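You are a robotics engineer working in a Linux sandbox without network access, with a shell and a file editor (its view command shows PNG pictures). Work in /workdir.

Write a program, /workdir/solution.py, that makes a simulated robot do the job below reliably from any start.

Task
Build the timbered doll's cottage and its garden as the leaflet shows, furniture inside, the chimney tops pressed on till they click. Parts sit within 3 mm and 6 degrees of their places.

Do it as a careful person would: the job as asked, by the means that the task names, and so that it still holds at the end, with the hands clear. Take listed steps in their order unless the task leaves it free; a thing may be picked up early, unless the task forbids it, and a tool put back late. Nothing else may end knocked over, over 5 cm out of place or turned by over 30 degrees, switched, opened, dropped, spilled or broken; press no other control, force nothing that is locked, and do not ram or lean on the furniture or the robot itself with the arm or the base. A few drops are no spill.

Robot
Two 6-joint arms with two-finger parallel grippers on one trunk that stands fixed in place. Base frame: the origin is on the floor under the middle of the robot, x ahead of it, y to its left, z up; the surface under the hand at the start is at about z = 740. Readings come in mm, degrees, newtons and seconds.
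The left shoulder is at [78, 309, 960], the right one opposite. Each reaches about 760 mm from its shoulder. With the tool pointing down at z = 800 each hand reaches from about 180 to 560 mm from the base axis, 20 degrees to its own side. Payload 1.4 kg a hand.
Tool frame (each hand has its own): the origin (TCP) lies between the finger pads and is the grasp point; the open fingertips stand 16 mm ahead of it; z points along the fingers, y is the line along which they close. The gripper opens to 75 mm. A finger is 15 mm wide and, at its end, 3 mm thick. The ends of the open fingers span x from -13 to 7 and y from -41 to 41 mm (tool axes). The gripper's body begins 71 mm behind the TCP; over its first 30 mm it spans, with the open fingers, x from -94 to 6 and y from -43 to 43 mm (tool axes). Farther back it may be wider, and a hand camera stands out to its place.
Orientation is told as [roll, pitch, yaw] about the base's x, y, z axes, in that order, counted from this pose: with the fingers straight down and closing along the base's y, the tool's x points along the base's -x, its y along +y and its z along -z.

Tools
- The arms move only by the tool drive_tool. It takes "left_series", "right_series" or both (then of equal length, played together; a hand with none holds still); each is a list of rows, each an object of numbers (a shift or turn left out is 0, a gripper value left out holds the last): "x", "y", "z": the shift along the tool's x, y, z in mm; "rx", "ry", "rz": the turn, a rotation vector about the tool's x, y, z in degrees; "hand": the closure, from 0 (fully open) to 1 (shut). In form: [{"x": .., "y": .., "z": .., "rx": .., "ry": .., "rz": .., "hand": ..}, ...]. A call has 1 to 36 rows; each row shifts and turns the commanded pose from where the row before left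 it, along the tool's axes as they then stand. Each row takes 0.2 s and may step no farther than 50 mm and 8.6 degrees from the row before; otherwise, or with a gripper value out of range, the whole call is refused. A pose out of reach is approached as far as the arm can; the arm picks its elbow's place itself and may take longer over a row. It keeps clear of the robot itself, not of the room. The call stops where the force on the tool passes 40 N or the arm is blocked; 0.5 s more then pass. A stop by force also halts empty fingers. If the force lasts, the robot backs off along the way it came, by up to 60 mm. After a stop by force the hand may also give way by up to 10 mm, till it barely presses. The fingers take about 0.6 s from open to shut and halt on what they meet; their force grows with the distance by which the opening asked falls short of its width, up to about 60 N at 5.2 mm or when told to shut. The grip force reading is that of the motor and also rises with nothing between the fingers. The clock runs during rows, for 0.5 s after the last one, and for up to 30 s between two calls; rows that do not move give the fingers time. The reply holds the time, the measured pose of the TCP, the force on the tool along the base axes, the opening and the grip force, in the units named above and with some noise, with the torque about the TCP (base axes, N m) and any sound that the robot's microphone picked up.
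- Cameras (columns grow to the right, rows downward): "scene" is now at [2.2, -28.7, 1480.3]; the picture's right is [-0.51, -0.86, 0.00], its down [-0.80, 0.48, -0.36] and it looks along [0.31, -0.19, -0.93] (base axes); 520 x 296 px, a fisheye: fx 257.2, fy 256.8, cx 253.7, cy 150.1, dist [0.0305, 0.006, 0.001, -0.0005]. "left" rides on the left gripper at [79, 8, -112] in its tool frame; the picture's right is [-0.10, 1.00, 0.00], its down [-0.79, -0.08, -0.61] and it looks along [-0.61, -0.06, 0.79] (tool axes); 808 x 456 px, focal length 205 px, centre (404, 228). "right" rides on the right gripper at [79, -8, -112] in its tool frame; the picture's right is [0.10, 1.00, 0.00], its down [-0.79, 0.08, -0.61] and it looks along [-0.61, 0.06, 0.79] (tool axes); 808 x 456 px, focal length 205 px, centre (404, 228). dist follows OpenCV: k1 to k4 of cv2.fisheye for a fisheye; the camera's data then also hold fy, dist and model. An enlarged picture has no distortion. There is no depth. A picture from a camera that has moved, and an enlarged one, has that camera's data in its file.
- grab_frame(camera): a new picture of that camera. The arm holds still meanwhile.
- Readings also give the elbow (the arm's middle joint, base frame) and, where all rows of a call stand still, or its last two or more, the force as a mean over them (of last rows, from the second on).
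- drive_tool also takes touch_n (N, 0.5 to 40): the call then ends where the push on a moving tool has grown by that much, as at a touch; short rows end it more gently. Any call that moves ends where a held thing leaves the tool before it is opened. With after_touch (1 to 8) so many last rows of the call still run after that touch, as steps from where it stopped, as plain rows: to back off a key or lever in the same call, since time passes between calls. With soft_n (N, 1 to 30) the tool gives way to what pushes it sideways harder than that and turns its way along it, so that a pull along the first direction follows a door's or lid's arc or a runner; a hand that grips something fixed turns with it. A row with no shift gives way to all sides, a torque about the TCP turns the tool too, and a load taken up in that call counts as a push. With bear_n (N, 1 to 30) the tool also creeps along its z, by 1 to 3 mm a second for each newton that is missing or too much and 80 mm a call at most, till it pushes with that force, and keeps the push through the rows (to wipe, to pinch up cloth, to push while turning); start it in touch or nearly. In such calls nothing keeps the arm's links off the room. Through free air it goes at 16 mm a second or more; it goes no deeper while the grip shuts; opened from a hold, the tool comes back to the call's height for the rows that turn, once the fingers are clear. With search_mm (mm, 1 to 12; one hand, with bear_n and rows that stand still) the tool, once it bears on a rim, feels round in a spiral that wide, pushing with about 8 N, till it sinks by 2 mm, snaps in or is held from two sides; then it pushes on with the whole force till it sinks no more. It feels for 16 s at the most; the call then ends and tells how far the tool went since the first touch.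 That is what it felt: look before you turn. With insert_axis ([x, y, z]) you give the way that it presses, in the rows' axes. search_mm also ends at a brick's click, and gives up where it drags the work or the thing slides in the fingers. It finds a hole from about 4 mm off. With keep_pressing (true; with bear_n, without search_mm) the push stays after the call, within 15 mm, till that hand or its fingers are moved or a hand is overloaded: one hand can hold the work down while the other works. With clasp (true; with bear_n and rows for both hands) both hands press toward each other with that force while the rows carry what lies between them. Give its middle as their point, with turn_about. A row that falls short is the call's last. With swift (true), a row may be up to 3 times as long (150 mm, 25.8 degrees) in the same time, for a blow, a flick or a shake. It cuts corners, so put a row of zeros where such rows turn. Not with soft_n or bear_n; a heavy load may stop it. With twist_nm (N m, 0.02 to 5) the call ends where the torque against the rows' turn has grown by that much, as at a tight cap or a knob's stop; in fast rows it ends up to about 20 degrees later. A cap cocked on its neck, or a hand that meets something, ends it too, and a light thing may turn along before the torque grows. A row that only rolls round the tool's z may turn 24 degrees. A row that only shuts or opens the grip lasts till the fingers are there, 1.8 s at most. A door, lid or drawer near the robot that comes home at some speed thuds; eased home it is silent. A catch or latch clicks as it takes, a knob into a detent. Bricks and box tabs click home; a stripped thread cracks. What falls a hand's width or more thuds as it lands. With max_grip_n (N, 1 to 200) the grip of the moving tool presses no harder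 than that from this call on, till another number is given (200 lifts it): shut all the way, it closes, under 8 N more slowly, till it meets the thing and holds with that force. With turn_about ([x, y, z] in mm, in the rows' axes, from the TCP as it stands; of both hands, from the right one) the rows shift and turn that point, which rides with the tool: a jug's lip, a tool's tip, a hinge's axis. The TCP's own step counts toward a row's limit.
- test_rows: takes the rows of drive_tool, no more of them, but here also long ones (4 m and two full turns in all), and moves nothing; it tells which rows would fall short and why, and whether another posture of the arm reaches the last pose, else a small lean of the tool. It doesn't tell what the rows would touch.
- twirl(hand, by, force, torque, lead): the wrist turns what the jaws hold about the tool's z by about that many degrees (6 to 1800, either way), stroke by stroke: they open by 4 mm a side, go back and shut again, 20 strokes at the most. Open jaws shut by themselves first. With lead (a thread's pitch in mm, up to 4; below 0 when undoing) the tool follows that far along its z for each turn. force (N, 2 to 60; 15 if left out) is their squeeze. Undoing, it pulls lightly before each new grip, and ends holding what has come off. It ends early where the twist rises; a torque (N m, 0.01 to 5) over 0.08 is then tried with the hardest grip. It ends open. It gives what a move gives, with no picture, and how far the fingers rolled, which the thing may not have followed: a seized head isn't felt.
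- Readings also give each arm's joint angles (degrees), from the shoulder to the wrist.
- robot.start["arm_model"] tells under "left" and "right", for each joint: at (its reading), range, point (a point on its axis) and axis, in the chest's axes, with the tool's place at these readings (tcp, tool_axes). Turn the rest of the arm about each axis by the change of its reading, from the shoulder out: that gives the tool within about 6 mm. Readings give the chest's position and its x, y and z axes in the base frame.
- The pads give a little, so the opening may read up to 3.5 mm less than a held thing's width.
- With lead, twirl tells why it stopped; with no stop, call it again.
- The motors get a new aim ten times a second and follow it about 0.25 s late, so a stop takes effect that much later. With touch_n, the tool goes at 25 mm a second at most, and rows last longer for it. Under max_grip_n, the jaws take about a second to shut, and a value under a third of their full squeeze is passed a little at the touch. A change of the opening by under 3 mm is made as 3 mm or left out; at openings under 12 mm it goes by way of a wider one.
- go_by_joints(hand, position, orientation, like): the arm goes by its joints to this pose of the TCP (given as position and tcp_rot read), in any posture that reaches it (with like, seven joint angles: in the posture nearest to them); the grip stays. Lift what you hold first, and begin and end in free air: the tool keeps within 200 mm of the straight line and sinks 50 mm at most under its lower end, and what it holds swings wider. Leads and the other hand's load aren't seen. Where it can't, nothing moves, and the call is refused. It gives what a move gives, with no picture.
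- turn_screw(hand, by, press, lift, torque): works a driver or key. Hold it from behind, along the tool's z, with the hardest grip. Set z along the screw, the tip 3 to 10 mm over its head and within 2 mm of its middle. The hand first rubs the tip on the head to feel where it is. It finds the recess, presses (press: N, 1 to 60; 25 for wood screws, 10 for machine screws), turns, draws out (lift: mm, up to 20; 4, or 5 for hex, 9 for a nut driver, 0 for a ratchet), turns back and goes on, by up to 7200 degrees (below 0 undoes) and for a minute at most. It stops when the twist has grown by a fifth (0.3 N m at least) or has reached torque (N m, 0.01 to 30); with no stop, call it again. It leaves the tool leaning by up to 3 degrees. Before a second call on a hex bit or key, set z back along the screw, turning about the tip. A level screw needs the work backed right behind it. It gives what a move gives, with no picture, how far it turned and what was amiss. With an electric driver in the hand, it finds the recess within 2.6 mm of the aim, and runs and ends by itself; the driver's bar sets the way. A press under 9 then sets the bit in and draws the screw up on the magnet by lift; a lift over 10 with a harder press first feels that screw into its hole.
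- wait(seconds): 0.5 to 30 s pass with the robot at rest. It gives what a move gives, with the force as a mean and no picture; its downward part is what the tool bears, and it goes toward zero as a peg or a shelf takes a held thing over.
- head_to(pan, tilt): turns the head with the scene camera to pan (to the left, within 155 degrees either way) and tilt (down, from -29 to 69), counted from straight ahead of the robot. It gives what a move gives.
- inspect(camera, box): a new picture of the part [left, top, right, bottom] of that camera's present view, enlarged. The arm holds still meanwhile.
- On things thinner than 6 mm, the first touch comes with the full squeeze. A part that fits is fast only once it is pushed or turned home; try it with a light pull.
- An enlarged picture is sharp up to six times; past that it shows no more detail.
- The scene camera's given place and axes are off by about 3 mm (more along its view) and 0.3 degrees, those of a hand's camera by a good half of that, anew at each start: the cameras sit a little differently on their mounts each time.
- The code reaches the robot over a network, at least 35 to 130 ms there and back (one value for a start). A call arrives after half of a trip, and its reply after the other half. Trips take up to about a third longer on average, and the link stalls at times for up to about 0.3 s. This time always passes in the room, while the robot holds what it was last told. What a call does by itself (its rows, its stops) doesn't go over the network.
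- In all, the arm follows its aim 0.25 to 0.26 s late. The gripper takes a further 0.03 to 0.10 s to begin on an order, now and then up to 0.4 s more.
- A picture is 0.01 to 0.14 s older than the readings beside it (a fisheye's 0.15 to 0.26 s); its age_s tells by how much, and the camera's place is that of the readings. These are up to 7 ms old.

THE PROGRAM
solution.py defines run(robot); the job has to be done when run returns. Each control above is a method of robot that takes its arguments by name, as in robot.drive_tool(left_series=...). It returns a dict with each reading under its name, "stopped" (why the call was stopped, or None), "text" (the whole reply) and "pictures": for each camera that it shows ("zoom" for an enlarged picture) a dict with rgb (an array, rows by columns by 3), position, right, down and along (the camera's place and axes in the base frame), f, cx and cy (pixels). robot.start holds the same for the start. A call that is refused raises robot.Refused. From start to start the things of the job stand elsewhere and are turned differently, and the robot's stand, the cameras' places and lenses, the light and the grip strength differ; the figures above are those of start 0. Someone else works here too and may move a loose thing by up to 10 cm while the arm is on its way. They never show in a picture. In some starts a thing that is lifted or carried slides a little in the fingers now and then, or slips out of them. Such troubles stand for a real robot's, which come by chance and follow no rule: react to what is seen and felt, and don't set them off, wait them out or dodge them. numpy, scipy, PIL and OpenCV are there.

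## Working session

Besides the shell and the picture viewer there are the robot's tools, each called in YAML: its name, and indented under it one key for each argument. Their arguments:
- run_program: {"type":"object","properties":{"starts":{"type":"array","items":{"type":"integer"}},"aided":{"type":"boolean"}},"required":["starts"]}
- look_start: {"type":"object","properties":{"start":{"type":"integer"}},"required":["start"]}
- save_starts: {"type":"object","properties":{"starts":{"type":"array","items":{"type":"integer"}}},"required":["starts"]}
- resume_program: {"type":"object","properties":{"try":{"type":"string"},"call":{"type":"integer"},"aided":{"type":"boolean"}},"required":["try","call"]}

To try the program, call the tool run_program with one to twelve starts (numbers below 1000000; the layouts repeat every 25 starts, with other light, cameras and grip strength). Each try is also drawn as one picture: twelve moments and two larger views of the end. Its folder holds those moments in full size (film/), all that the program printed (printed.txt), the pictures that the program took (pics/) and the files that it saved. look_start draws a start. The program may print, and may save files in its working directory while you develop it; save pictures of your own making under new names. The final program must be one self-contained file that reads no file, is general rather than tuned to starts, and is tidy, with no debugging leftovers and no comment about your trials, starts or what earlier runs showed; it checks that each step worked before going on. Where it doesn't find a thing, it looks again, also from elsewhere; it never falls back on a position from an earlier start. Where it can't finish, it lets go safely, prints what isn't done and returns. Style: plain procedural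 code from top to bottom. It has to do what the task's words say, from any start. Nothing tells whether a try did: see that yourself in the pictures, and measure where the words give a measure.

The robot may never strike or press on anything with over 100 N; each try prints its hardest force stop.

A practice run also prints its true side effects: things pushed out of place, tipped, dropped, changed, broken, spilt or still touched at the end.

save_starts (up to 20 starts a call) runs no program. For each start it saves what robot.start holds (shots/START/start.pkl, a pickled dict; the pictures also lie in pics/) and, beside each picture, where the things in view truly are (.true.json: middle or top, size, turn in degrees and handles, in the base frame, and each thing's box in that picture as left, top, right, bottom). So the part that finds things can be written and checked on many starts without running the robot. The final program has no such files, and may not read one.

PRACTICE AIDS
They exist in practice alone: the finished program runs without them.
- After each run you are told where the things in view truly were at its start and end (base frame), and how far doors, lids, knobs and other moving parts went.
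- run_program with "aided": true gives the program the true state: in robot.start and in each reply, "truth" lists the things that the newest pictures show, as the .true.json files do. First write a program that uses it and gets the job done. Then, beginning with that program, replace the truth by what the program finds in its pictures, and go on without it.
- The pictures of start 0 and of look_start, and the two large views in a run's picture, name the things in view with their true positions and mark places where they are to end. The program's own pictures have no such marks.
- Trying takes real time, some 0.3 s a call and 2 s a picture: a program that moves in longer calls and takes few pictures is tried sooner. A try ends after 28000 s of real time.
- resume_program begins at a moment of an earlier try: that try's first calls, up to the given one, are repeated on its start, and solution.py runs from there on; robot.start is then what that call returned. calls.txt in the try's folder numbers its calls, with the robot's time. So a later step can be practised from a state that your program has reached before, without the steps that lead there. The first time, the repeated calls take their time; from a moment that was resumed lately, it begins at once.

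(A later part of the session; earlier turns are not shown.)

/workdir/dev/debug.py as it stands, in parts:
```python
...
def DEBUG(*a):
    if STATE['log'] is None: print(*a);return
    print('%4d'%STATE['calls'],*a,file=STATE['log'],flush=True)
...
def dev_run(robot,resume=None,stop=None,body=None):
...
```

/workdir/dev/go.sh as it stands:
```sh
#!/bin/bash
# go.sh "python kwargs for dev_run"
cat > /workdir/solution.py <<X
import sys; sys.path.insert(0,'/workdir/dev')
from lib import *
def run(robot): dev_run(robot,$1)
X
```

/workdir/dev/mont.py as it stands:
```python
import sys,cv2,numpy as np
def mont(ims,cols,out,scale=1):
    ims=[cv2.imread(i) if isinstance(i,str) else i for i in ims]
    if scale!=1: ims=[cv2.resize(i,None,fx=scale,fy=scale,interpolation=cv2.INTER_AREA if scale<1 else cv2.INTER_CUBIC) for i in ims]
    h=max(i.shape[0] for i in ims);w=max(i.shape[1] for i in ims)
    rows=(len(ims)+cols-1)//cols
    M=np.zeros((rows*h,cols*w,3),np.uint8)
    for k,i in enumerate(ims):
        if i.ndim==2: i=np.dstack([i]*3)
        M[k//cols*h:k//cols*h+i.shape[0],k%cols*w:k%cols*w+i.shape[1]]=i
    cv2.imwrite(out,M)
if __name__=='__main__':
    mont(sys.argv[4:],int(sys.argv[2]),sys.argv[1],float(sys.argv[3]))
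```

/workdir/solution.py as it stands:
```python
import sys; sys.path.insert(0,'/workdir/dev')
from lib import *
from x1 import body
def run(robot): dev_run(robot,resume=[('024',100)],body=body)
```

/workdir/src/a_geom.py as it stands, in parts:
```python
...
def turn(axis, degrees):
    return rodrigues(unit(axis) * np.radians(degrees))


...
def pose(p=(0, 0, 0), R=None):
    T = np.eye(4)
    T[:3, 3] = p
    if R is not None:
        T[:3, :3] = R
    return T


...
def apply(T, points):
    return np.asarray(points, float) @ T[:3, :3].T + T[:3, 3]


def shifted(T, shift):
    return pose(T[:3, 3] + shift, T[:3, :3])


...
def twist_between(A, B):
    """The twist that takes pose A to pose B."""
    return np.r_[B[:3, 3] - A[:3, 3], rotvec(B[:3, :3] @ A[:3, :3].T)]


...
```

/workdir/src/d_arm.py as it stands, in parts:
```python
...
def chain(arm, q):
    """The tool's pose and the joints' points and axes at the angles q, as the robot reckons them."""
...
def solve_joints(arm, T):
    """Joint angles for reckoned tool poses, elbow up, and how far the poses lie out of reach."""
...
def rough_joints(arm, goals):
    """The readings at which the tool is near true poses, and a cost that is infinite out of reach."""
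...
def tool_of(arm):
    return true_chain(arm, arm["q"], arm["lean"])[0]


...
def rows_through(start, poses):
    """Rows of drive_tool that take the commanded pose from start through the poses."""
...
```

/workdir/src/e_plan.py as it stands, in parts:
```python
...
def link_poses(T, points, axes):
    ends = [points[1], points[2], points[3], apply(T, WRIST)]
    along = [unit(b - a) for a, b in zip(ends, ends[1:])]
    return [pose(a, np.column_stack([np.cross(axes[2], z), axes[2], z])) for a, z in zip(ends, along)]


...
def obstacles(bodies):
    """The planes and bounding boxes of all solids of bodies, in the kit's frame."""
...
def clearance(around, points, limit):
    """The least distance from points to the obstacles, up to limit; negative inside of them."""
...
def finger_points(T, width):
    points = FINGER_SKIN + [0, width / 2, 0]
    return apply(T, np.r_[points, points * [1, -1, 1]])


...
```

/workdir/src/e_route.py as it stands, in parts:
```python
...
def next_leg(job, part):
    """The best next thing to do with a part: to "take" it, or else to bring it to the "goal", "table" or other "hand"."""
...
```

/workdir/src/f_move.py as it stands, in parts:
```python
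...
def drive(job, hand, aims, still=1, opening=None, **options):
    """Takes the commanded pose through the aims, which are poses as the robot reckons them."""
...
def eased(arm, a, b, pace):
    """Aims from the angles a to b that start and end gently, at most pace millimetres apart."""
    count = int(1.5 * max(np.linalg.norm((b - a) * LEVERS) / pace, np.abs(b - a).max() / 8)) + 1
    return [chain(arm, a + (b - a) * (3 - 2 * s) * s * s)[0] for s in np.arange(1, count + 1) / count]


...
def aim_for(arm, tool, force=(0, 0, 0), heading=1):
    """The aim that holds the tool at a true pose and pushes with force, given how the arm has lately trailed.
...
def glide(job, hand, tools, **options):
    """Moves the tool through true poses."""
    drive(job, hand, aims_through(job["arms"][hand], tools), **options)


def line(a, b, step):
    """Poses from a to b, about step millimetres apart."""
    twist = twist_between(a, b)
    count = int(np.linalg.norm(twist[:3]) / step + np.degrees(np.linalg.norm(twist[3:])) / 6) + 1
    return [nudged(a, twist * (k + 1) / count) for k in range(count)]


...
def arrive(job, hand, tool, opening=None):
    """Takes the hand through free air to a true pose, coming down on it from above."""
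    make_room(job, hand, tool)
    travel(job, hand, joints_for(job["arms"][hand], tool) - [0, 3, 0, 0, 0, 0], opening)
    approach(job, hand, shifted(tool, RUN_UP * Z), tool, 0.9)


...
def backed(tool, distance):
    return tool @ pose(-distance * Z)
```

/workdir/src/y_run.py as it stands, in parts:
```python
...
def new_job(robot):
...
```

```bash
cd /workdir && cat dev/lib.py dev/debug.py dev/x1.py dev/case.py
```

```text
import glob,pickle,sys,time,os
for _k in('OMP','OPENBLAS','MKL'): os.environ[_k+'_NUM_THREADS']='1'
for _f in sorted(glob.glob('/workdir/src/[a-y]_*.py')): exec(compile(open(_f).read(),_f,'exec'))
cv2.setNumThreads(1);np.set_printoptions(precision=2,suppress=True,linewidth=160)
def render(view,bodies,step=1):
    w,h=view['size'];g=np.mgrid[0:h:step,0:w:step];px=np.c_[g[1].ravel(),g[0].ravel()].astype(float)
    out=np.concatenate([(lambda r:lit(r[1],r[2][:,2:]))(cast(bodies,view['T'][:3,3],rays(view,px[i:i+20000]))) for i in range(0,len(px),20000)])
    return out.reshape(g.shape[1:]+(3,))
def bgr(im,gamma=1): return np.ascontiguousarray((255*(np.clip(im,0,255)/255.)**gamma).astype(np.uint8)[...,::-1])
def overlay(view,bodies,wanted=None,scale=2,gamma=.75,crop=None):
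    im=cv2.resize(bgr(view['image'],gamma),None,fx=scale,fy=scale,interpolation=cv2.INTER_CUBIC)
    e=visible_edges(view,bodies,range(len(bodies)) if wanted is None else wanted,pitch=2,most=4000)
    if len(e['at']):
        px=project(view,edge_points(e,bodies))[0]
        off,q=edge_matches(view,e,px,3);r,w=pick_matches(off,q,np.zeros(len(px)),1.)
        for p,ww in zip(px,w):
            cv2.circle(im,tuple(int(v) for v in ((p+.5)*scale-.5)*16),12,(255,255,0) if ww>.1 else (255,0,255),-1,cv2.LINE_AA,4)
    if crop is not None:
        c=(project(view,np.array(crop[0],float))[0]*scale).astype(int);r=crop[1]
        im=cv2.getRectSubPix(im,(2*r,2*r),(float(c[0]),float(c[1])))
    return im
from mont import mont
def ortho(views,z,x0,x1,y0,y1,s=2.,grid=50):
    xs=np.arange(x1,x0,-1/s);ys=np.arange(y1,y0,-1/s)
    G=np.stack(np.broadcast_arrays(xs[:,None],ys[None,:],z),-1);out=np.zeros(G.shape,np.float32);best=np.zeros(G.shape[:2])
    for v in views:
        px,d=project(v,G);m=np.minimum(px,v['size']-1-px).min(-1);im=cv2.remap(v['image'],px.astype(np.float32),None,cv2.INTER_LINEAR)
        k=(m>best)&(d>0);out[k]=im[k];best[k]=m[k]
    im=bgr(out,.8)
    if grid:
        for x in range(int(x0//grid+1)*grid,int(x1),grid): cv2.putText(im,str(x),(0,int((x1-x)*s)+4),0,.4,(255,0,0));cv2.line(im,(35,int((x1-x)*s)),(45,int((x1-x)*s)),(255,0,0))
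        for y in range(int(y0//grid+1)*grid,int(y1),grid): cv2.putText(im,str(y),(int((y1-y)*s)-10,10),0,.4,(255,0,0));cv2.line(im,(int((y1-y)*s),14),(int((y1-y)*s),24),(255,0,0))
        for x in range(int(x0//grid+1)*grid,int(x1),grid):
            for y in range(int(y0//grid+1)*grid,int(y1),grid): cv2.drawMarker(im,(int((y1-y)*s),int((x1-x)*s)),(255,0,0),0,5)
    return im
def planeview(view,T,a,b,c,val,ra,rb,s=6.,grid=10,gamma=.6):
    """rectify on plane coord c=val of frame T; image right = axis a, image up = axis b"""
    u=np.arange(ra[0],ra[1],1/s);w=np.arange(rb[1],rb[0],-1/s);G=np.zeros((len(w),len(u),3));G[...,a]=u[None];G[...,b]=w[:,None];G[...,c]=val
    px=project(view,apply(T,G))[0];im=bgr(cv2.remap(view['image'],px.astype(np.float32),None,cv2.INTER_CUBIC),gamma)
    for x in range(int(ra[0]//grid+1)*grid,int(ra[1]),grid):
        cv2.putText(im,str(x),(int((x-ra[0])*s)-8,10),0,.35,(255,0,0))
        for y in range(int(rb[0]//grid+1)*grid,int(rb[1]),grid):
            cv2.drawMarker(im,(int((x-ra[0])*s),int((rb[1]-y)*s)),(0,0,255),0,4);cv2.putText(im,str(y),(0,int((rb[1]-y)*s)+4),0,.35,(255,0,0))
    return im
exec(compile(open('/workdir/dev/debug.py').read(),'/workdir/dev/debug.py','exec'))
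# executed inside lib's namespace
STATE={'calls':0,'job':None,'log':None,'t0':time.time(),'pics':True}
class Counting:
    def __init__(s,r): s.r=r;s.start=r.start;s.Refused=r.Refused
    def __getattr__(s,n):
        f=getattr(s.r,n)
        def g(*a,**k):
            STATE['calls']+=1;return f(*a,**k)
        return g
def DEBUG(*a):
    if STATE['log'] is None: print(*a);return
    print('%4d'%STATE['calls'],*a,file=STATE['log'],flush=True)
def DEBUG_call(job,hand,n):
    r=job['reply'];a=job['arms'][hand]
    extra=[l for l in r['text'].split('\n') if not l.startswith(('clock','left','right','chest','head'))]
    if extra or r['stopped']: DEBUG('   REPLY',hand,r['stopped'],extra)
    if STATE['log']: print(STATE['calls'],r['clock'],hand,n,tool_of(a)[:3,3],'q',a['q'],'lag',twist_between(chain(a,a['q'])[0],a['aim'])[:3],'F',a['force'],'w',a['width'],file=STATE['moves'],flush=True)
def _shapes():
    d={'K'+k:v['shape'] for k,v in KINDS.items()}
    for nm,L in (('F',[f for f,_ in FIXED]),('FM',FINGER_MASKS),('FS',FINGER_SHAPES),('L',LINK_MASKS),('P',[PALM_MASK])):
        d.update({nm+str(i):f for i,f in enumerate(L)})
    return d
_make_view=make_view
def make_view(picture,T): return dict(_make_view(picture,T),call=STATE['calls'])
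def DEBUG_view(views,bodies,part,tag):
    if not STATE['pics'] or STATE['log'] is None: return
    views=views if isinstance(views,list) else [views];names={id(f):n for n,f in _shapes().items()}
    os.makedirs('dbg',exist_ok=True)
    pickle.dump({'views':[{k:v for k,v in w.items() if k not in('image','evidence','level')} for w in views],'bodies':[(names[id(f)],T) for f,T in bodies],'kind':part['kind'],'T':part['T'],'tag':tag,'first':STATE.get('first',0)},
       open('dbg/%04d_%s_%s.pkl'%(STATE['calls'],part['kind'].replace(' ',''),tag),'wb'))
def picture_files(run):
    calls=[int(l.split()[0]) for l in open(run+'/calls.txt') if 'inspect' in l or 'grab_frame' in l]
    fs=sorted((f for f in glob.glob(run+'/pics/*.png') if not os.path.basename(f).startswith('000')),key=lambda f:int(os.path.basename(f).split('_')[0]))
    return dict(zip(calls[::-1],fs[::-1]))
def load_case(path):
    c=pickle.load(open(path,'rb'));S=_shapes();run=os.path.dirname(os.path.dirname(os.path.abspath(path)))
    c['bodies']=[(S[n],T) for n,T in c['bodies']]
    for v in c['views']:
        v['image']=cv2.GaussianBlur(cv2.imread(picture_files(run)[v['call']])[...,::-1].astype(np.float32),(0,0),.7)
    return c
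def case_picture(c,T=None,scale=1,full=False):
    B=c['bodies']+[(KINDS[c['kind']]['shape'],c['T'] if T is None else T)]
    return [overlay(v,B,None if full else [len(B)-1],scale=scale) for v in c['views']]
def DEBUG_save(job,tag):
    if STATE['log'] is None: return
    DEBUG('SAVED',tag,'clock %.0f real %.0f cpu %.0f'%(job['reply']['clock'],time.time()-STATE['t0'],time.process_time()))
    pickle.dump({k:v for k,v in job.items() if k not in('robot','ground','overview')},open('job%d.pkl'%STATE['calls'],'wb'))
    if STATE.get('stop')==tag: raise SystemExit
def DEBUG_leg(job,part,L):
    tl=lambda T:np.degrees(np.arccos(-T[2,2]))
    if L is None: DEBUG(part['kind'],'NO LEG');return
    n=L.get('then',L)
    DEBUG(part['kind'],L['to'],('%s w%.1f tilt %.0f lean %.0f total %.1f at %s then %s'%(L['hand'],L['width'],tl(L['tool']),L['lean'],L['total'],part['T'][:3,3].round(),n['to']) if L['to']=='take' else ''),
      ('tilt %.0f lean %.0f cost %.1f sunk %s'%(tl(n['tool']),n['lean'],n['cost'],n.get('sunk')) if n['to']!='hand' else ''))
    if L['to']!='take': DEBUG_save(job,'held')
def dev_run(robot,resume=None,stop=None,body=None):
    STATE.update(log=open('log.txt','w'),moves=open('moves.txt','w'),stop=stop,t0=time.time());robot=Counting(robot)
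    try:
        if resume and robot.start['clock']>1:
            cands=[]
            for run,call in resume:
                f=glob.glob('/workdir/runs/%s*/job%d.pkl'%(run,call))[0];job=pickle.load(open(f,'rb'));cands.append((abs(job['reply']['clock']-robot.start['clock']),f,call,job))
            _,f,call,job=min(cands,key=lambda c:c[0])
            STATE['calls']=call;job['robot']=robot;DEBUG('resumed',f)
        else:
            job=new_job(robot);get_bearings(job)
        (body or build)(job)
    except SystemExit: pass
    DEBUG('END cpu %.0f real %.0f'%(time.process_time(),time.time()-STATE['t0']))
from lib import *
import lib
def body(job):
    hand='left';arm=job['arms'][hand];robot=job['robot'];part=arm['held'];dice=np.random.default_rng(1)
    leg=next_leg(job,part)
    b2=np.array([0,1.,-2,1.,0,0])
    S={'now':(18,0,0*b2,.6,4.6),'hold':(18,2,0*b2,.6,4.6),'hold25':(25,2,0*b2,.6,4.6),'hold25z':(25,2,0*b2,.25,4.6),'b2':(25,2,b2,.25,4.6),'b2fast':(25,2,b2,.25,8),'b2slow':(20,2,b2,.25,2.5)}
    for nm0,base in(('far',shifted(leg['tool'],18*Z)),):
      arrive(job,hand,base)
      for nm,(rise,hold,back,zg,step) in S.items():
        E=[]
        for rep in range(2):
          goal=nudged(base,dice.normal(0,1,6)*[1,1,1,.005,.005,.005]);foot=inverse(goal)@(goal@part['in hand'])
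          for it in range(7):
            top=shifted(goal,rise*Z);up=line(tool_of(arm),top,10);down=line(top,goal,step)
            aims=[aim_for(arm,T,heading=-1) for T in up+[top]*hold]+[aim_for(arm,T) for T in down]
            w=[1]*(len(up)+hold)+[np.clip(1-2*(k+1)/len(down),0,1) for k in range(len(down))]
            drive(job,hand,[chain(arm,solve_joints(arm,A)[0]+back*x)[0] for A,x in zip(aims,w)])
            e=twist_between(tool_of(arm),goal);arm['bias']+=e*[.6,.6,zg,.6,.6,.6];E.append((it,*e[:3],*np.degrees(e[3:]),foot_errors(KINDS['stair'],tool_of(arm)@foot,goal@foot)[0]))
        E=np.array(E);k=E[:,0]>=1
        DEBUG(nm0,nm,'rms',np.sqrt((E[k,1:7]**2).mean(0)),'foot',E[:,7])
from lib import *
# case.py run pattern [scale cols full]
fs=sorted(f for pat in sys.argv[2].split(',') for f in glob.glob('/workdir/runs/%s/dbg/*%s*.pkl'%(sys.argv[1],pat)));ims=[]
for f in fs:
    c=load_case(f)
    for im in case_picture(c,full=len(sys.argv)>5):
        cv2.putText(im,os.path.basename(f)[:-4],(5,20),0,.7,(0,0,255),2);ims.append(im)
mont(ims,int(sys.argv[4]) if len(sys.argv)>4 else 2,'/workdir/v/a.png',float(sys.argv[3]) if len(sys.argv)>3 else 1)
```

View /workdir/start0/pics/000_scene.png

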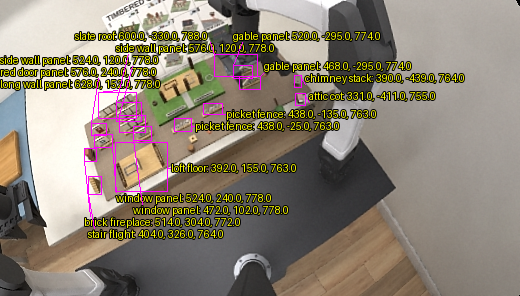

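```bash
cd /workdir && ls runs; for d in runs/021*; do echo $d; ls -l --time-style=full-iso $d/pics | awk 'NR>1{print $7}' | sort | sed -n '1p;$p'; done; nproc; free -g; df -h /workdir | tail -1; grep -h "SAVED\|END" runs/024*/log.txt runs/028*/log.txt
```

```text
002_start1
003_start1
004_start1
005_start1
006_start0
006_start2
006_start8
007_start5
008_start5
009_start5
010_start5
011_start5
012_start0
012_start10
012_start3
012_start5
013_start5
014_start5
015_start5
016_start5
017_start5
018_start5
019_start5
020_start5
021_start1
021_start11
021_start13
021_start16
021_start2
021_start8
022_start5
023_start5
024_start5
025_start5
026_start5
027_start5
028_start5
029_start5
runs/021_start1
00:00:00.000000000
00:00:00.000000000
runs/021_start11
00:00:00.000000000
00:00:00.000000000
runs/021_start13
00:00:00.000000000
00:00:00.000000000
runs/021_start16
00:00:00.000000000
00:00:00.000000000
runs/021_start2
00:00:00.000000000
00:00:00.000000000
runs/021_start8
00:00:00.000000000
00:00:00.000000000
2
               total        used        free      shared  buff/cache   available
Mem:               3           0           3           0           0           3
Swap:              0           0           0
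/dev/vda        252G  2.9G   79G   4% /
  89 SAVED surveyed clock 187 real 37 cpu 18
 100 SAVED held clock 208 real 47 cpu 21
 165 SAVED held clock 315 real 128 cpu 38
 225 SAVED stair clock 394 real 210 cpu 57
 235 SAVED held clock 417 real 221 cpu 60
 307 SAVED fireplace clock 520 real 314 cpu 81
 307 END cpu 81 real 314
  89 SAVED surveyed clock 187 real 0 cpu 1
  99 SAVED held clock 210 real 13 cpu 7
 131 SAVED stair clock 267 real 54 cpu 14
 140 SAVED held clock 286 real 65 cpu 17
 163 SAVED fireplace clock 330 real 100 cpu 23
 174 SAVED held clock 350 real 113 cpu 27
 198 SAVED long wall clock 392 real 147 cpu 32
 294 END cpu 90 real 285
```

```bash
cd /workdir && dev/go.sh "resume=[('024',89)]"
```

```text
(no output)
```

resume_program:
  try: "024_start5"
  call: 89

```text
start 5: the program ran to its end; ended at 962 s after 425 calls; force stops 0; side effects: none; picture: runs/030_start5/film.png
truly, at the start (base frame, mm): long wall panel middle [478.0, 152.0, 778.0], turned -90.0 degrees; red door panel middle [426.0, 240.0, 778.0], turned -90.0 degrees; side wall panel middle [374.0, 120.0, 778.0], turned -90.0 degrees; window panel middle [374.0, 240.0, 778.0], turned -90.0 degrees; side wall panel middle [426.0, 120.0, 778.0], turned -90.0 degrees; window panel middle [322.0, 102.0, 778.0], turned -90.0 degrees; brick fireplace middle [425.0, 192.0, 772.0], turned -99.0 degrees; stair flight middle [463.0, 276.0, 773.0], turned -37.0 degrees; loft floor middle [233.0, 110.0, 763.0], turned 76.0 degrees; gable panel middle [318.0, -295.0, 774.0], turned -90.0 degrees; gable panel middle [370.0, -295.0, 774.0], turned -90.0 degrees; attic cot middle [387.0, -447.0, 757.0], turned 106.0 degrees; slate roof middle [450.0, -330.0, 788.0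], turned -90.0 degrees; chimney stack middle [271.0, -416.0, 764.0], turned -54.0 degrees; picket fence middle [288.0, -25.0, 763.0], turned -90.0 degrees; picket fence middle [288.0, -135.0, 763.0], turned -90.0 degrees
truly, at the end (base frame, mm): long wall panel middle [484.0, -80.0, 792.0], turned -90.0 degrees; red door panel middle [404.0, -80.0, 792.0], turned -90.0 degrees; side wall panel middle [445.0, -150.0, 792.0], turned 180.0 degrees; window panel middle [404.0, -125.0, 792.0], turned -90.0 degrees; side wall panel middle [444.0, -10.0, 792.0], turned 0.0 degrees; window panel middle [404.0, -35.0, 792.0], turned -90.0 degrees; brick fireplace middle [444.0, -122.0, 786.0], turned -90.0 degrees; stair flight middle [460.0, -52.0, 787.0], turned -90.0 degrees; loft floor middle [232.0, 103.0, 763.0], turned 74.0 degrees; gable panel middle [318.0, -295.0, 774.0], turned -90.0 degrees; gable panel middle [370.0, -295.0, 774.0], turned -90.0 degrees; attic cot middle [387.0, -447.0, 757.0], turned 106.0 degrees; slate roof middle [450.0, -330.0, 788.0], turned -90.0 degrees; chimney stack middle [271.0, -416.0, 764.0], turned -54.0 degrees; picket fence middle [288.0, -25.0, 763.0], turned -90.0 degrees; picket fence middle [288.0, -135.0, 763.0], turned -90.0 degrees
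Not done: loft, cot, gable, gable, roof, chimney, pot, pot, barrel, tree, fence, fence
```

```bash
cd /workdir; grep -v "hover\|close_on" runs/030_start5/log.txt | cut -c1-170 | awk 'NR<=400' | grep -v "bearer\|patch" | head -230
```

```text
  89 resumed /workdir/runs/024_start5/job89.pkl
  89 SAVED surveyed clock 187 real 0 cpu 1
  89 stair take left w18.0 tilt 20 lean 0 total 0.9 at [ 19. 356.  -0.] then goal tilt 20 lean 0 cost 0.2 sunk 4
  93    last look 0.98 [-0.03  0.41  0.28] [-0.14 -0.2  -0.21]
  99    grip 17.3 18 51.8
 100 stair goal  tilt 20 lean 0 cost 0.1 sunk 4
 100 SAVED held clock 210 real 10 cpu 5
 108    held 0.53 ['0.86', '0.81'] [ 0.37  0.29 -0.18] [ 0.3  -0.24 -0.2 ] sd [0.38 0.23 0.3 ]
 116    held 0.55 ['0.78', '0.80'] [0.49 0.21 0.63] [-0.39  0.04 -0.04] sd [0.3  0.24 0.3 ]
 116    aligned 1.39 -0.86
 124    held 0.54 ['0.78', '0.80'] [ 0.36 -0.05 -0.37] [ 0.25 -0.18 -0.17] sd [0.38 0.24 0.3 ]
 124    aligned 0.81 -1.92
 125    lowered to 4 errors 1.04 -1.06 [ 0.6 -0.3  4.6]
 127    held 0.66 ['0.77', '0.84'] [-0.54 -0.57  1.08] [-0.3   0.07  0.14] sd [0.33 0.26 0.32]
 127    entered 0.49 -0.10
 132    placed 0.64 off 0.60 angle 0.27 [ 0.6  -0.05 -0.04]
 133 SAVED stair clock 270 real 55 cpu 12
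 133 fireplace take left w16.0 tilt 30 lean 0 total 1.0 at [-20. 272.  -0.] then goal tilt 30 lean 0 cost 0.3 sunk 4
 137    last look 0.79 [ 0.44 -0.11  0.02] [ 0.45  0.47 -0.06]
 141    grip 15.4 16.0 51.6
 142 fireplace goal  tilt 30 lean 0 cost 0.3 sunk 4
 142 SAVED held clock 288 real 64 cpu 15
 151    held 0.63 ['0.80', '0.73'] [-0.28  0.21  0.51] [ 1.02 -0.72  0.13] sd [0.17 0.17 0.16]
 155    held 0.48 ['0.74', '0.74'] [-0.73 -1.01  0.12] [-0.59  0.1   0.52] sd [0.19 0.19 0.17]
 155    aligned 1.60 -2.09
 163    held 0.54 ['0.78', '0.74'] [-0.44 -0.11  0.14] [-0.03  0.14  0.1 ] sd [0.19 0.19 0.17]
 163    aligned 1.11 -1.15
 169    held 0.57 ['0.78', '0.73'] [0.83 0.68 0.1 ] [ 0.7  -0.25 -0.14] sd [0.19 0.16 0.18]
 169    aligned 1.57 -2.41
 174    held 0.58 ['0.82', '0.73'] [-0.29 -0.18  0.12] [-0.52  0.18  0.1 ] sd [0.19 0.18 0.16]
 174    aligned 0.47 0.12
 175    lowered to 4 errors 0.91 0.19 [ 1.6 -4.1  5.3]
 177    held 0.52 ['0.76', '0.72'] [0.31 0.25 0.24] [ 0.63 -0.16  0.45] sd [0.21 0.2  0.19]
 177    entered 1.14 0.43
 182    placed 0.55 off 0.90 angle 0.41 [-0.07 -0.9   0.03]
 183 SAVED fireplace clock 362 real 116 cpu 25
 183 long wall take left w4.0 tilt 30 lean 0 total 2.4 at [ 34. 232.   0.] then goal tilt 30 lean 0 cost 0.5 sunk 58
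 187    last look 0.55 [ 0.02 -0.13  0.04] [-0.03  0.09  0.  ]
 191    grip 2.9 4.0 51.6
 192 long wall goal  tilt 30 lean 0 cost 0.5 sunk 58
 192 SAVED held clock 382 real 126 cpu 27
 199    held 0.79 ['0.86', '0.89'] [-0.22  1.06 -1.32] [ 0.1   0.03 -0.01] sd [0.16 0.15 0.17]
 203    held 0.80 ['0.86', '0.91'] [-0.02 -0.19  0.1 ] [ 0.05  0.02 -0.02] sd [0.16 0.15 0.18]
 203    aligned 0.51 -2.51
 204    lowered to 8 errors 1.29 -10.66 [-1.2  1.1  1.4]
 206    held 0.79 ['0.84', '0.90'] [ 0.41 -0.55  0.6 ] [-0.08 -0.07 -0.  ] sd [0.17 0.16 0.19]
 206    entered 0.62 -10.16
 207    lowered to 58 errors 0.42 -0.74 [-0.8  1.2  6. ]
 212    placed 0.76 off 0.38 angle 0.14 [ 0.04 -0.37 -0.04]
 213 SAVED long wall clock 419 real 158 cpu 34
 213 side wall take right w4.0 tilt 10 lean 0 total 0.8 at [-70. 200.   0.] then goal tilt 10 lean 0 cost 0.0 sunk 58
 218    last look 0.58 [-0.23  0.29 -0.04] [0.27 0.27 0.06]
 221    grip 3.2 4.0 52.4
 222 side wall goal  tilt 10 lean 0 cost 0.0 sunk 58
 222 SAVED held clock 444 real 169 cpu 36
 230    held 0.83 ['0.84', '0.84'] [ 0.77  0.3  -0.38] [-0.35  0.18 -0.03] sd [0.15 0.19 0.17]
 234    held 0.87 ['0.82', '0.83'] [-0.19 -0.01  0.34] [ 0.09  0.02 -0.16] sd [0.15 0.17 0.17]
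 234    aligned 0.26 0.59
 235    lowered to 8 errors 1.20 -5.87 [-0.3 -1.2  0.1]
 237    held 0.88 ['0.79', '0.85'] [0.15 0.23 0.13] [ 0.03 -0.05  0.06] sd [0.17 0.18 0.19]
 237    entered 0.89 -5.78
 238    lowered to 58 errors 0.55 -0.18 [-1.1  0.8  6.2]
 243    placed 0.73 off 0.64 angle 0.14 [ 0.57 -0.27  0.06]
 244 SAVED side wall clock 482 real 200 cpu 40
 244 side wall take left w4.0 tilt 10 lean 0 total 0.7 at [-18. 200.   0.] then goal tilt 10 lean 0 cost 0.1 sunk 58
 248    last look 0.60 [-0.11 -0.06  0.1 ] [-0.24  0.11  0.15]
 253    grip 3.2 4.0 51.8
 254 side wall goal  tilt 10 lean 0 cost 0.1 sunk 58
 254 SAVED held clock 501 real 209 cpu 42
 262    held 0.88 ['0.91', '0.85'] [-0.6  -0.03 -0.73] [0.1  0.33 0.15] sd [0.15 0.17 0.18]
 268    held 0.85 ['0.87', '0.83'] [-0.12 -0.24 -0.04] [-0.09  0.02  0.03] sd [0.15 0.17 0.19]
 268    aligned 0.37 -0.79
 269    lowered to 8 errors 1.14 -5.71 [ 1.7 -0.5  0.6]
 271    held 0.87 ['0.91', '0.81'] [ 0.01 -0.43  0.45] [-0.06 -0.06 -0.1 ] sd [0.17 0.17 0.2 ]
 271    entered 0.73 -5.30
 272    lowered to 58 errors 0.93 -0.19 [ 2.9 -1.9  4.2]
 277    placed 0.76 off 0.29 angle 0.14 [-0.21  0.19  0.05]
 278 SAVED side wall clock 542 real 242 cpu 47
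 278 door take left w4.0 tilt 20 lean 0 total 2.1 at [-20. 322.   2.] then goal tilt 20 lean 0 cost 0.6 sunk 58
 282    last look 0.68 [ 2.18  0.1  -0.07] [-0.18 -0.02 -0.3 ]
 287    grip 2.9 4.0 52.4
 288 door goal  tilt 20 lean 0 cost 0.6 sunk 58
 288 SAVED held clock 563 real 253 cpu 49
 296    held 0.61 ['0.84', '0.81'] [ 0.1  -1.92 -0.82] [ 0.09 -0.19  0.16] sd [0.16 0.17 0.2 ]
 300    held 0.75 ['0.84', '0.77'] [ 0.15 -0.01 -1.7 ] [ 0.01 -0.04 -0.03] sd [0.16 0.16 0.2 ]
 300    aligned 0.43 -3.11
 301    lowered to 8 errors 1.25 -5.29 [-2.4  2.1 -0.1]
 303    held 0.71 ['0.82', '0.88'] [-0.03 -0.54  0.4 ] [-0.09 -0.1  -0.27] sd [0.19 0.17 0.23]
 303    entered 0.83 -4.93
 304    lowered to 58 errors 0.68 -0.27 [-1.5  1.4  5.1]
 309    placed 0.77 off 0.71 angle 0.26 [-0.55  0.45  0.01]
 310 SAVED door clock 602 real 282 cpu 52
 310 window take left w4.0 tilt 30 lean 0 total 1.3 at [-70. 320.   0.] then goal tilt 30 lean 0 cost 0.3 sunk 58
 314    last look 0.72 [ 0.09 -0.21 -0.  ] [-0.13 -0.05  0.19]
 318    grip 2.9 4.0 52.2
 319 window goal  tilt 30 lean 0 cost 0.7 sunk 58
 319 SAVED held clock 619 real 290 cpu 54
 327    held 0.77 ['0.89', '0.78'] [ 0.02  0.62 -0.18] [ 0.38 -0.21  0.17] sd [0.15 0.18 0.2 ]
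 332    held 0.74 ['0.86', '0.73'] [-0.12  0.07 -0.35] [-0.02  0.09 -0.04] sd [0.15 0.17 0.21]
 332    aligned 0.42 -1.89
 333    lowered to 8 errors 1.34 -7.08 [ 1.  -0.8  1.3]
 335    held 0.76 ['0.82', '0.68'] [ 0.18 -0.48  0.63] [-0.03 -0.04  0.02] sd [0.15 0.18 0.23]
 335    entered 0.86 -6.46
 336    lowered to 58 errors 0.20 -0.40 [ 2.4 -2.2  6.7]
 341    placed 0.86 off 0.44 angle 0.31 [-0.38 -0.17  0.14]
 342 SAVED window clock 662 real 320 cpu 58
 342 window take right w4.0 tilt 0 lean 0 total 1.1 at [-122.  182.    0.] then goal tilt 0 lean 0 cost 0.4 sunk 58
 347    last look 0.62 [-0.08  0.26  0.03] [ 0.36  0.07 -0.05]
 353    grip 2.9 4.0 51.9
 354 window goal  tilt 0 lean 0 cost 0.4 sunk 58
 354 SAVED held clock 693 real 333 cpu 60
 361    held 0.83 ['0.85', '0.69'] [-0.71  0.2  -0.33] [-0.03  0.1   0.25] sd [0.18 0.16 0.18]
 369    held 0.81 ['0.82', '0.63'] [ 0.    0.3  -0.65] [ 0.07 -0.01  0.12] sd [0.18 0.17 0.19]
 369    aligned 0.84 -0.23
 370    lowered to 8 errors 0.62 -4.76 [ 0.6 -0.9  0.9]
 372    held 0.83 ['0.81', '0.67'] [-0.12  0.09  0.84] [0.11 0.03 0.1 ] sd [0.18 0.19 0.19]
 372    entered 0.69 -3.96
 373    lowered to 58 errors 0.40 0.01 [0.5 0.  3.6]
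 378    placed 0.77 off 0.31 angle 0.16 [0.08 0.26 0.15]
 379 SAVED window clock 734 real 364 cpu 65
 379 loft take right w5.0 tilt 20 lean 0 total 1.3 at [-211.  190.   -1.] then goal tilt 20 lean 0 cost 0.2 sunk 4
 384    last look 0.89 [-0.08  0.06  0.61] [ 0.08  0.24 -0.15]
 391 loft take right w5.0 tilt 20 lean 0 total 1.3 at [-212.  190.   -0.] then goal tilt 20 lean 0 cost 0.2 sunk 4
 395    last look 0.87 [-0.08 -0.09 -0.13] [ 0.03  0.02 -0.03]
 402 loft take right w5.0 tilt 20 lean 0 total 1.3 at [-212.  190.   -0.] then goal tilt 20 lean 0 cost 0.2 sunk 4
 406    last look 0.88 [-0.28 -0.09 -0.18] [-0.07 -0.1   0.09]
 413 loft take right w5.0 tilt 20 lean 0 total 1.3 at [-212.  190.   -0.] then goal tilt 20 lean 0 cost 0.2 sunk 4
 417    last look 0.88 [0.06 0.02 0.06] [-0.02 -0.02  0.04]
 424 loft take right w5.0 tilt 20 lean 0 total 1.3 at [-212.  190.   -0.] then goal tilt 20 lean 0 cost 0.2 sunk 4
 428    last look 0.88 [-0.08 -0.56  0.04] [ 0.01 -0.   -0.16]
 435 loft take right w5.0 tilt 20 lean 0 total 1.3 at [-212.  189.   -0.] then goal tilt 20 lean 0 cost 0.2 sunk 4
 439    last look 0.88 [-0.22 -1.13  0.02] [ 0.02  0.04 -0.38]
 446 loft take right w5.0 tilt 20 lean 0 total 1.3 at [-212.  188.   -0.] then goal tilt 20 lean 0 cost 0.2 sunk 4
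 450    last look 0.88 [-0.17 -0.88 -0.02] [-0.02 -0.01 -0.24]
 457 loft take right w5.0 tilt 20 lean 0 total 1.3 at [-212.  187.   -0.] then goal tilt 20 lean 0 cost 0.2 sunk 4
 461    last look 0.88 [-0.27 -1.   -0.12] [-0.01  0.   -0.33]
 468 loft take right w5.0 tilt 20 lean 0 total 1.2 at [-213.  186.   -0.] then goal tilt 20 lean 0 cost 0.2 sunk 4
 472    last look 0.88 [-0.19 -1.07  0.06] [-0.01 -0.02 -0.35]
 479 loft take right w5.0 tilt 20 lean 0 total 1.2 at [-213.  185.   -0.] then goal tilt 20 lean 0 cost 0.2 sunk 4
 483    last look 0.87 [-0.17 -1.07  0.03] [-0.   -0.04 -0.35]
 490 loft take right w5.0 tilt 20 lean 0 total 1.2 at [-213.  184.   -0.] then goal tilt 20 lean 0 cost 0.2 sunk 4
 494    last look 0.88 [ 0.25 -0.45  0.31] [ 0.06  0.   -0.29]
 501 loft take right w5.0 tilt 20 lean 0 total 1.2 at [-213.  184.   -0.] then goal tilt 20 lean 0 cost 0.2 sunk 4
 505    last look 0.88 [0.13 0.06 0.1 ] [ 0.04  0.06 -0.07]
 514 END cpu 81 real 453
```

```bash
cd /workdir && awk '$1>=379 && $1<=402' runs/030_start5/log.txt | cut -c1-170; awk '$1>=379 && $1<=392' runs/030_start5/moves.txt | cut -c1-200; python3 dev/case.py 030_start5 0384 1 1
```

```text
 379 SAVED window clock 734 real 364 cpu 65
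 379 loft take right w5.0 tilt 20 lean 0 total 1.3 at [-211.  190.   -1.] then goal tilt 20 lean 0 cost 0.2 sunk 4
 384    last look 0.89 [-0.08  0.06  0.61] [ 0.08  0.24 -0.15]
 386    close_on [-3.58  0.98 -7.6 ] [-0.18  0.07 -0.07]
 387    close_on [-2.28  1.94 -8.01] [ 0.35 -0.16 -0.07]
 388    close_on [-2.67  0.1  -6.9 ] [-0.12  0.08 -0.06]
 389    close_on [-0.88  1.73 -7.66] [ 0.28 -0.3   0.01]
 391 loft take right w5.0 tilt 20 lean 0 total 1.3 at [-212.  190.   -0.] then goal tilt 20 lean 0 cost 0.2 sunk 4
 395    last look 0.87 [-0.08 -0.09 -0.13] [ 0.03  0.02 -0.03]
 397    close_on [-2.44 -0.23 -9.59] [-0.32  0.2   0.26]
 398    close_on [-1.91  0.23 -9.86] [ 0.11 -0.03  0.04]
 399    close_on [-1.5   1.64 -7.04] [ 0.12 -0.03  0.05]
 400    close_on [-1.07  1.95 -6.89] [ 0.37 -0.14 -0.1 ]
 402 loft take right w5.0 tilt 20 lean 0 total 1.3 at [-212.  190.   -0.] then goal tilt 20 lean 0 cost 0.2 sunk 4
379 734.1 right 4 [-36.37  41.23 132.54] q [ 41.9   40.56  70.96  62.59  88.34 -48.02] lag [ 0.48 -0.43  6.75] F [ 3.9  2.7 -0.8] w 16.0
380 742.4 left 32 [-249.88  497.01  225.61] q [-38.55  -9.99 114.78  75.61  90.53  -8.23] lag [3.09 0.99 4.43] F [ 0.3 -1.6 -1. ] w 16.0
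381 746.5 right 17 [-177.92  190.56   89.06] q [  62.96   43.47   74.89   59.11   69.26 -103.58] lag [-5.45 -0.33 -9.02] F [-0.6 -1.6  0.9] w 16.0
382 748.7 right 8 [-184.19  183.48   59.97] q [  63.19   47.32   74.97   59.18   69.01 -104.19] lag [-2.89 -1.42 -7.46] F [-0.1 -0.6  0.9] w 16.0
385 752.1 right 7 [-190.76  185.99   43.71] q [  64.05   48.34   77.02   55.7    68.74 -103.3 ] lag [-3.85 -2.23 -6.86] F [0.9 0.  1.1] w 16.0
386 753.5 right 6 [-195.22  186.04   32.96] q [  64.49   48.82   78.77   53.25   68.47 -102.9 ] lag [ -7.13  -1.12 -14.58] F [1.4 1.7 0.4] w 16.0
387 755.1 right 6 [-196.53  185.08   33.37] q [  64.6    49.     78.41   53.92   68.48 -102.79] lag [ -8.     0.32 -18.22] F [2.4 0.7 0.4] w 16.0
388 756.8 right 6 [-196.13  186.91   32.26] q [  64.66   49.     78.63   53.22   68.49 -102.71] lag [ -9.64  -0.16 -21.02] F [-0.9 -1.3 -0.6] w 16.0
389 758.4 right 6 [-197.93  185.28   33.02] q [  64.71   48.92   78.6    53.69   68.31 -102.61] lag [ -9.66   1.06 -25.35] F [-0.6 -1.6  1. ] w 16.0
390 759.2 right 1 [-198.01  185.28   32.93] q [  64.72   48.93   78.61   53.69   68.31 -102.6 ] lag [ -9.57   1.06 -25.26] F [-0.3 -1.9  1.4] w 16.0
391 761.2 right 7 [-191.54  183.15   67.71] q [  63.46   46.55   74.55   60.94   68.33 -104.23] lag [-3.96  4.25 -9.68] F [-1.2  0.  -1.4] w 16.0
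392 762.3 right 2 [-181.91  188.42   90.92] q [  62.64   44.7    72.31   62.82   68.42 -105.  ] lag [ -3.61   2.57 -10.01] F [-1.5 -1.8 -1.8] w 16.0
```

View /workdir/v/a.png

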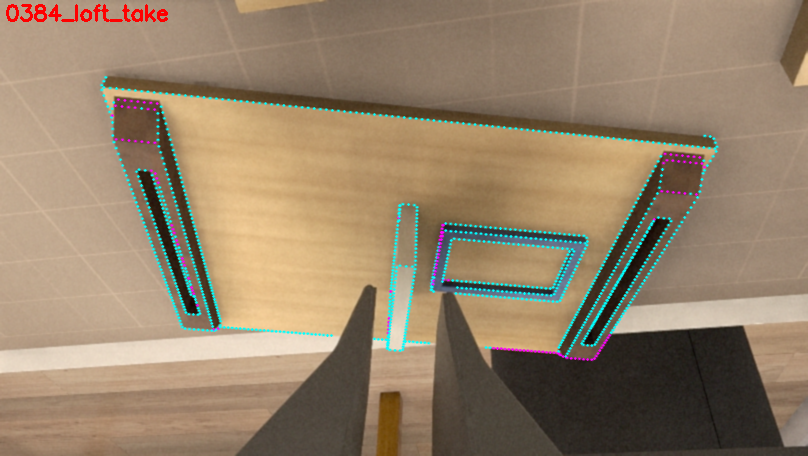

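```bash
cd /workdir && sed -n '380,388p' runs/030_start5/calls.txt | cut -c1-200; cat > dev/x1.py <<'E'
from lib import *
import lib
def body(job):
    robot=job['robot'];part=[p for p in job['parts'] if p['kind']=='loft'][0]
    leg=next_leg(job,part);hand=leg['hand'];arm=job['arms'][hand]
    arrive(job,hand,backed(leg['tool'],BACK_OFF),16)
    for dz in (10,5,0,-5):
        t=time.time();r=robot.test_rows(**{hand+'_series':rows_through(arm['aim'],[aim_for(arm,shifted(leg['tool'],dz*Z))])})
        DEBUG(dz,time.time()-t,{k:v for k,v in r.items() if k!='pictures'})
    glide(job,hand,line(tool_of(arm),leg['tool'],5))
    DEBUG(job['reply']['text'])
    DEBUG(chain(arm,arm['q'])[0],chain(arm,arm['q'])[1])
    r=robot.grab_frame(camera='scene')
E
cat > solution.py <<'E'
import sys; sys.path.insert(0,'/workdir/dev')
from lib import *
from x1 import body
def run(robot): dev_run(robot,resume=[('030',379)],body=body)
E
```

```text
380 742.4 s drive_tool
381 746.5 s drive_tool
382 748.7 s drive_tool
383 748.8 s inspect
384 749.9 s inspect
385 752.1 s drive_tool
386 753.5 s drive_tool
387 755.1 s drive_tool
388 756.8 s drive_tool
```

resume_program:
  try: "030_start5"
  call: 379

```text
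start 5: the program ran to its end; ended at 754 s after 9 calls; force stops 0; side effects: none; picture: runs/031_start5/film.png
truly, at the start (base frame, mm): long wall panel middle [478.0, 152.0, 778.0], turned -90.0 degrees; red door panel middle [426.0, 240.0, 778.0], turned -90.0 degrees; side wall panel middle [374.0, 120.0, 778.0], turned -90.0 degrees; window panel middle [374.0, 240.0, 778.0], turned -90.0 degrees; side wall panel middle [426.0, 120.0, 778.0], turned -90.0 degrees; window panel middle [322.0, 102.0, 778.0], turned -90.0 degrees; brick fireplace middle [425.0, 192.0, 772.0], turned -99.0 degrees; stair flight middle [463.0, 276.0, 773.0], turned -37.0 degrees; loft floor middle [233.0, 110.0, 763.0], turned 76.0 degrees; gable panel middle [318.0, -295.0, 774.0], turned -90.0 degrees; gable panel middle [370.0, -295.0, 774.0], turned -90.0 degrees; attic cot middle [387.0, -447.0, 757.0], turned 106.0 degrees; slate roof middle [450.0, -330.0, 788.0], turned -90.0 degrees; chimney stack middle [271.0, -416.0, 764.0], turned -54.0 degrees; picket fence middle [288.0, -25.0, 763.0], turned -90.0 degrees; picket fence middle [288.0, -135.0, 763.0], turned -90.0 degrees
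truly, at the end (base frame, mm): long wall panel middle [484.0, -80.0, 792.0], turned -90.0 degrees; red door panel middle [404.0, -80.0, 792.0], turned -90.0 degrees; side wall panel middle [445.0, -150.0, 792.0], turned -180.0 degrees; window panel middle [404.0, -125.0, 792.0], turned -90.0 degrees; side wall panel middle [444.0, -10.0, 792.0], turned 0.0 degrees; window panel middle [403.0, -32.0, 836.0], turned -92.0 degrees; brick fireplace middle [444.0, -122.0, 786.0], turned -90.0 degrees; stair flight middle [462.0, -50.0, 791.0], turned -88.0 degrees; loft floor middle [233.0, 110.0, 763.0], turned 76.0 degrees; gable panel middle [318.0, -295.0, 774.0], turned -90.0 degrees; gable panel middle [370.0, -295.0, 774.0], turned -90.0 degrees; attic cot middle [387.0, -447.0, 757.0], turned 106.0 degrees; slate roof middle [450.0, -330.0, 788.0], turned -90.0 degrees; chimney stack middle [271.0, -416.0, 764.0], turned -54.0 degrees; picket fence middle [288.0, -25.0, 763.0], turned -90.0 degrees; picket fence middle [288.0, -135.0, 763.0], turned -90.0 degrees
```

```bash
cd /workdir; cat runs/031_start5/log.txt | cut -c1-600; ls runs/031_start5/pics
```

```text
 379 resumed /workdir/runs/030_start5/job379.pkl
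 383 10 0.07585310935974121 {'stopped': None, 'text': 'every row is in reach', 'every row is in reach': ''}
 384 5 0.0826880931854248 {'stopped': None, 'text': "right hand would fall short: row 1 (row 1: the arm would meet the robot's body; short by 4.0 mm and 0.0 degrees; no clear posture reaches the last pose from here; it does with the tool turned by [-14.0, 3.0, 5.0] degrees about the base axes)", 'right hand would fall short': "row 1 (row 1: the arm would meet the robot's body; short by 4.0 mm and 0.0 degrees; no clear posture reaches the last pose from here; it does with the tool turned by [-14.0, 3.0, 5.0] degrees about the base axes)"}
 385 0 0.08135724067687988 {'stopped': None, 'text': "right hand would fall short: row 1 (row 1: the arm would meet the robot's body; short by 8.0 mm and 0.0 degrees; no clear posture reaches the last pose from here; it does with the tool turned by [-14.0, 3.0, 5.0] degrees about the base axes)", 'right hand would fall short': "row 1 (row 1: the arm would meet the robot's body; short by 8.0 mm and 0.0 degrees; no clear posture reaches the last pose from here; it does with the tool turned by [-14.0, 3.0, 5.0] degrees about the base axes)"}
 386 -5 0.08766770362854004 {'stopped': None, 'text': "right hand would fall short: row 1 (row 1: the arm would meet the robot's body; short by 13.0 mm and 0.0 degrees; no clear posture reaches the last pose from here; it does with the tool turned by [-7.0, 12.0, 4.0] degrees about the base axes)", 'right hand would fall short': "row 1 (row 1: the arm would meet the robot's body; short by 13.0 mm and 0.0 degrees; no clear posture reaches the last pose from here; it does with the tool turned by [-7.0, 12.0, 4.0] degrees about the base axes)"}
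 387 clock: 753.9
left_position: [197.0, 419.3, 976.2]
left_tcp_rot: [0.3, 0.3, 30.5]
left_force: [-0.1, -0.1, -2.6]
left_moment: [0.07, 0.01, 0.0]
left_gripper_width: 16.0
left_grasp_force: 0.1
left_joint angles: [-38.7, -10.1, 0.0, 114.6, 75.7, 90.3, -8.2]
left_elbow: [39.9, 284.0, 1219.9]
right_position: [237.5, 120.3, 787.2]
right_tcp_rot: [-3.8, -20.9, 168.1]
right_force: [1.4, 1.8, 0.5]
right_moment: [-0.08, 0.0, -0.05]
right_gripper_width: 16.0
right_grasp_force: 0.2
right_joint angles: [64.6, 49.1, 0.0, 78.2, 53.8, 68.8, -103.1]
right_elbow: [154.0, -102.1, 1133.1]
right hand out of reach, approached as far as the arm can: row 7 (row 7: the arm would meet the robot's body; short by 3.0 mm and 0.0 degrees)
right joints allow a turn about the tool's z of: [230.0, 0.0]
chest position: [0.2, -0.1, 960.2]
chest axes: [[1.0, 0.0, 0.0], [0.0, 1.0, 0.0], [0.0, 0.0, 1.0]]
head pan, tilt: [-0.1, 60.1]
 387 [[  0.91  -0.23  -0.33 237.49]
 [ -0.19  -0.97   0.14 120.3 ]
 [ -0.36  -0.06  -0.93 787.21]
 [  0.     0.     0.     1.  ]] [[  60.   -300.    919.1 ]
 [  68.57 -281.88  960.  ]
 [ 154.22 -101.64 1132.83]
 [ 253.51  107.14 1031.93]
 [ 269.9   141.54  957.14]
 [ 241.13  110.64  925.02]]
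 388 END cpu 3 real 8
442_scene.json
442_scene.png
```

```bash
cd /workdir && cat > solution.py <<'E'
import sys; sys.path.insert(0,'/workdir/dev')
from lib import *
def run(robot):
    job=new_job(robot);dice=np.random.default_rng(0);out=[]
    for hand,arm in job['arms'].items(): drive(job,hand,eased(arm,arm['q'],arm['park'],70))
    hand='right';arm=job['arms'][hand];trunk=obstacles([(TRUNK,np.eye(4))])
    mid=solve_joints(arm,pose((380,-200,1000),DOWN))[0]
    drive(job,hand,eased(arm,arm['q'],mid,70))
    n=0
    while n<500:
        R=turn(Z,dice.uniform(0,360))@turn(X,dice.uniform(0,60))@turn(Z,dice.uniform(0,360))@DOWN
        T=pose(dice.uniform((170,-480,750),(330,150,900)),R)
        q,c=rough_joints(dict(arm,kit=np.eye(4)),T)
        if not np.isfinite(c): continue
        _,P,A=chain(arm,q)
        cl=[clearance(trunk,apply(T,PALM_SKIN),80),clearance(trunk,finger_points(T,75),80)]+[clearance(trunk,apply(L,link),80) for L,link in zip(link_poses(T,P,A),LINK_SKINS)]
        if not -5<min(cl[0],cl[1],cl[3],cl[4])<45: continue
        poses=[chain(arm,mid+(q-[0,15,0,0,0,0]-mid)*s)[0] for s in np.linspace(0,1,7)[1:]]+[T]
        rows=[];a=arm['aim']
        for b in poses:
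            tw=twist_between(a,b);rows.append(dict(zip(("x","y","z","rx","ry","rz"),np.r_[tw[:3]@a[:3,:3],np.degrees(tw[3:]@a[:3,:3])].tolist())));a=b
        r=robot.test_rows(right_series=rows);n+=1
        out.append((T,q,cl,r['text']))
    pickle.dump(out,open('out.pkl','wb'))
E
```

```text
(no output)
```

run_program:
  starts: [5]

```text
start 5: the program ran to its end; ended at 70 s after 503 calls; force stops 0; side effects: none; picture: runs/032_start5/film.png
truly, at the start (base frame, mm): long wall panel middle [478.0, 152.0, 778.0], turned -90.0 degrees; red door panel middle [426.0, 240.0, 778.0], turned -90.0 degrees; side wall panel middle [374.0, 120.0, 778.0], turned -90.0 degrees; window panel middle [374.0, 240.0, 778.0], turned -90.0 degrees; side wall panel middle [426.0, 120.0, 778.0], turned -90.0 degrees; window panel middle [322.0, 102.0, 778.0], turned -90.0 degrees; brick fireplace middle [425.0, 192.0, 772.0], turned -99.0 degrees; stair flight middle [463.0, 276.0, 773.0], turned -37.0 degrees; loft floor middle [233.0, 110.0, 763.0], turned 76.0 degrees; gable panel middle [318.0, -295.0, 774.0], turned -90.0 degrees; gable panel middle [370.0, -295.0, 774.0], turned -90.0 degrees; attic cot middle [387.0, -447.0, 757.0], turned 106.0 degrees; slate roof middle [450.0, -330.0, 788.0], turned -90.0 degrees; chimney stack middle [271.0, -416.0, 764.0], turned -54.0 degrees; picket fence middle [288.0, -25.0, 763.0], turned -90.0 degrees; picket fence middle [288.0, -135.0, 763.0], turned -90.0 degrees
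truly, at the end (base frame, mm): long wall panel middle [478.0, 152.0, 778.0], turned -90.0 degrees; red door panel middle [426.0, 240.0, 778.0], turned -90.0 degrees; side wall panel middle [374.0, 120.0, 778.0], turned -90.0 degrees; window panel middle [374.0, 240.0, 778.0], turned -90.0 degrees; side wall panel middle [426.0, 120.0, 778.0], turned -90.0 degrees; window panel middle [322.0, 102.0, 778.0], turned -90.0 degrees; brick fireplace middle [425.0, 192.0, 772.0], turned -99.0 degrees; stair flight middle [463.0, 276.0, 773.0], turned -37.0 degrees; loft floor middle [233.0, 110.0, 763.0], turned 76.0 degrees; gable panel middle [318.0, -295.0, 774.0], turned -90.0 degrees; gable panel middle [370.0, -295.0, 774.0], turned -90.0 degrees; attic cot middle [387.0, -447.0, 757.0], turned 106.0 degrees; slate roof middle [450.0, -330.0, 788.0], turned -90.0 degrees; chimney stack middle [271.0, -416.0, 764.0], turned -54.0 degrees; picket fence middle [288.0, -25.0, 763.0], turned -90.0 degrees; picket fence middle [288.0, -135.0, 763.0], turned -90.0 degrees
```

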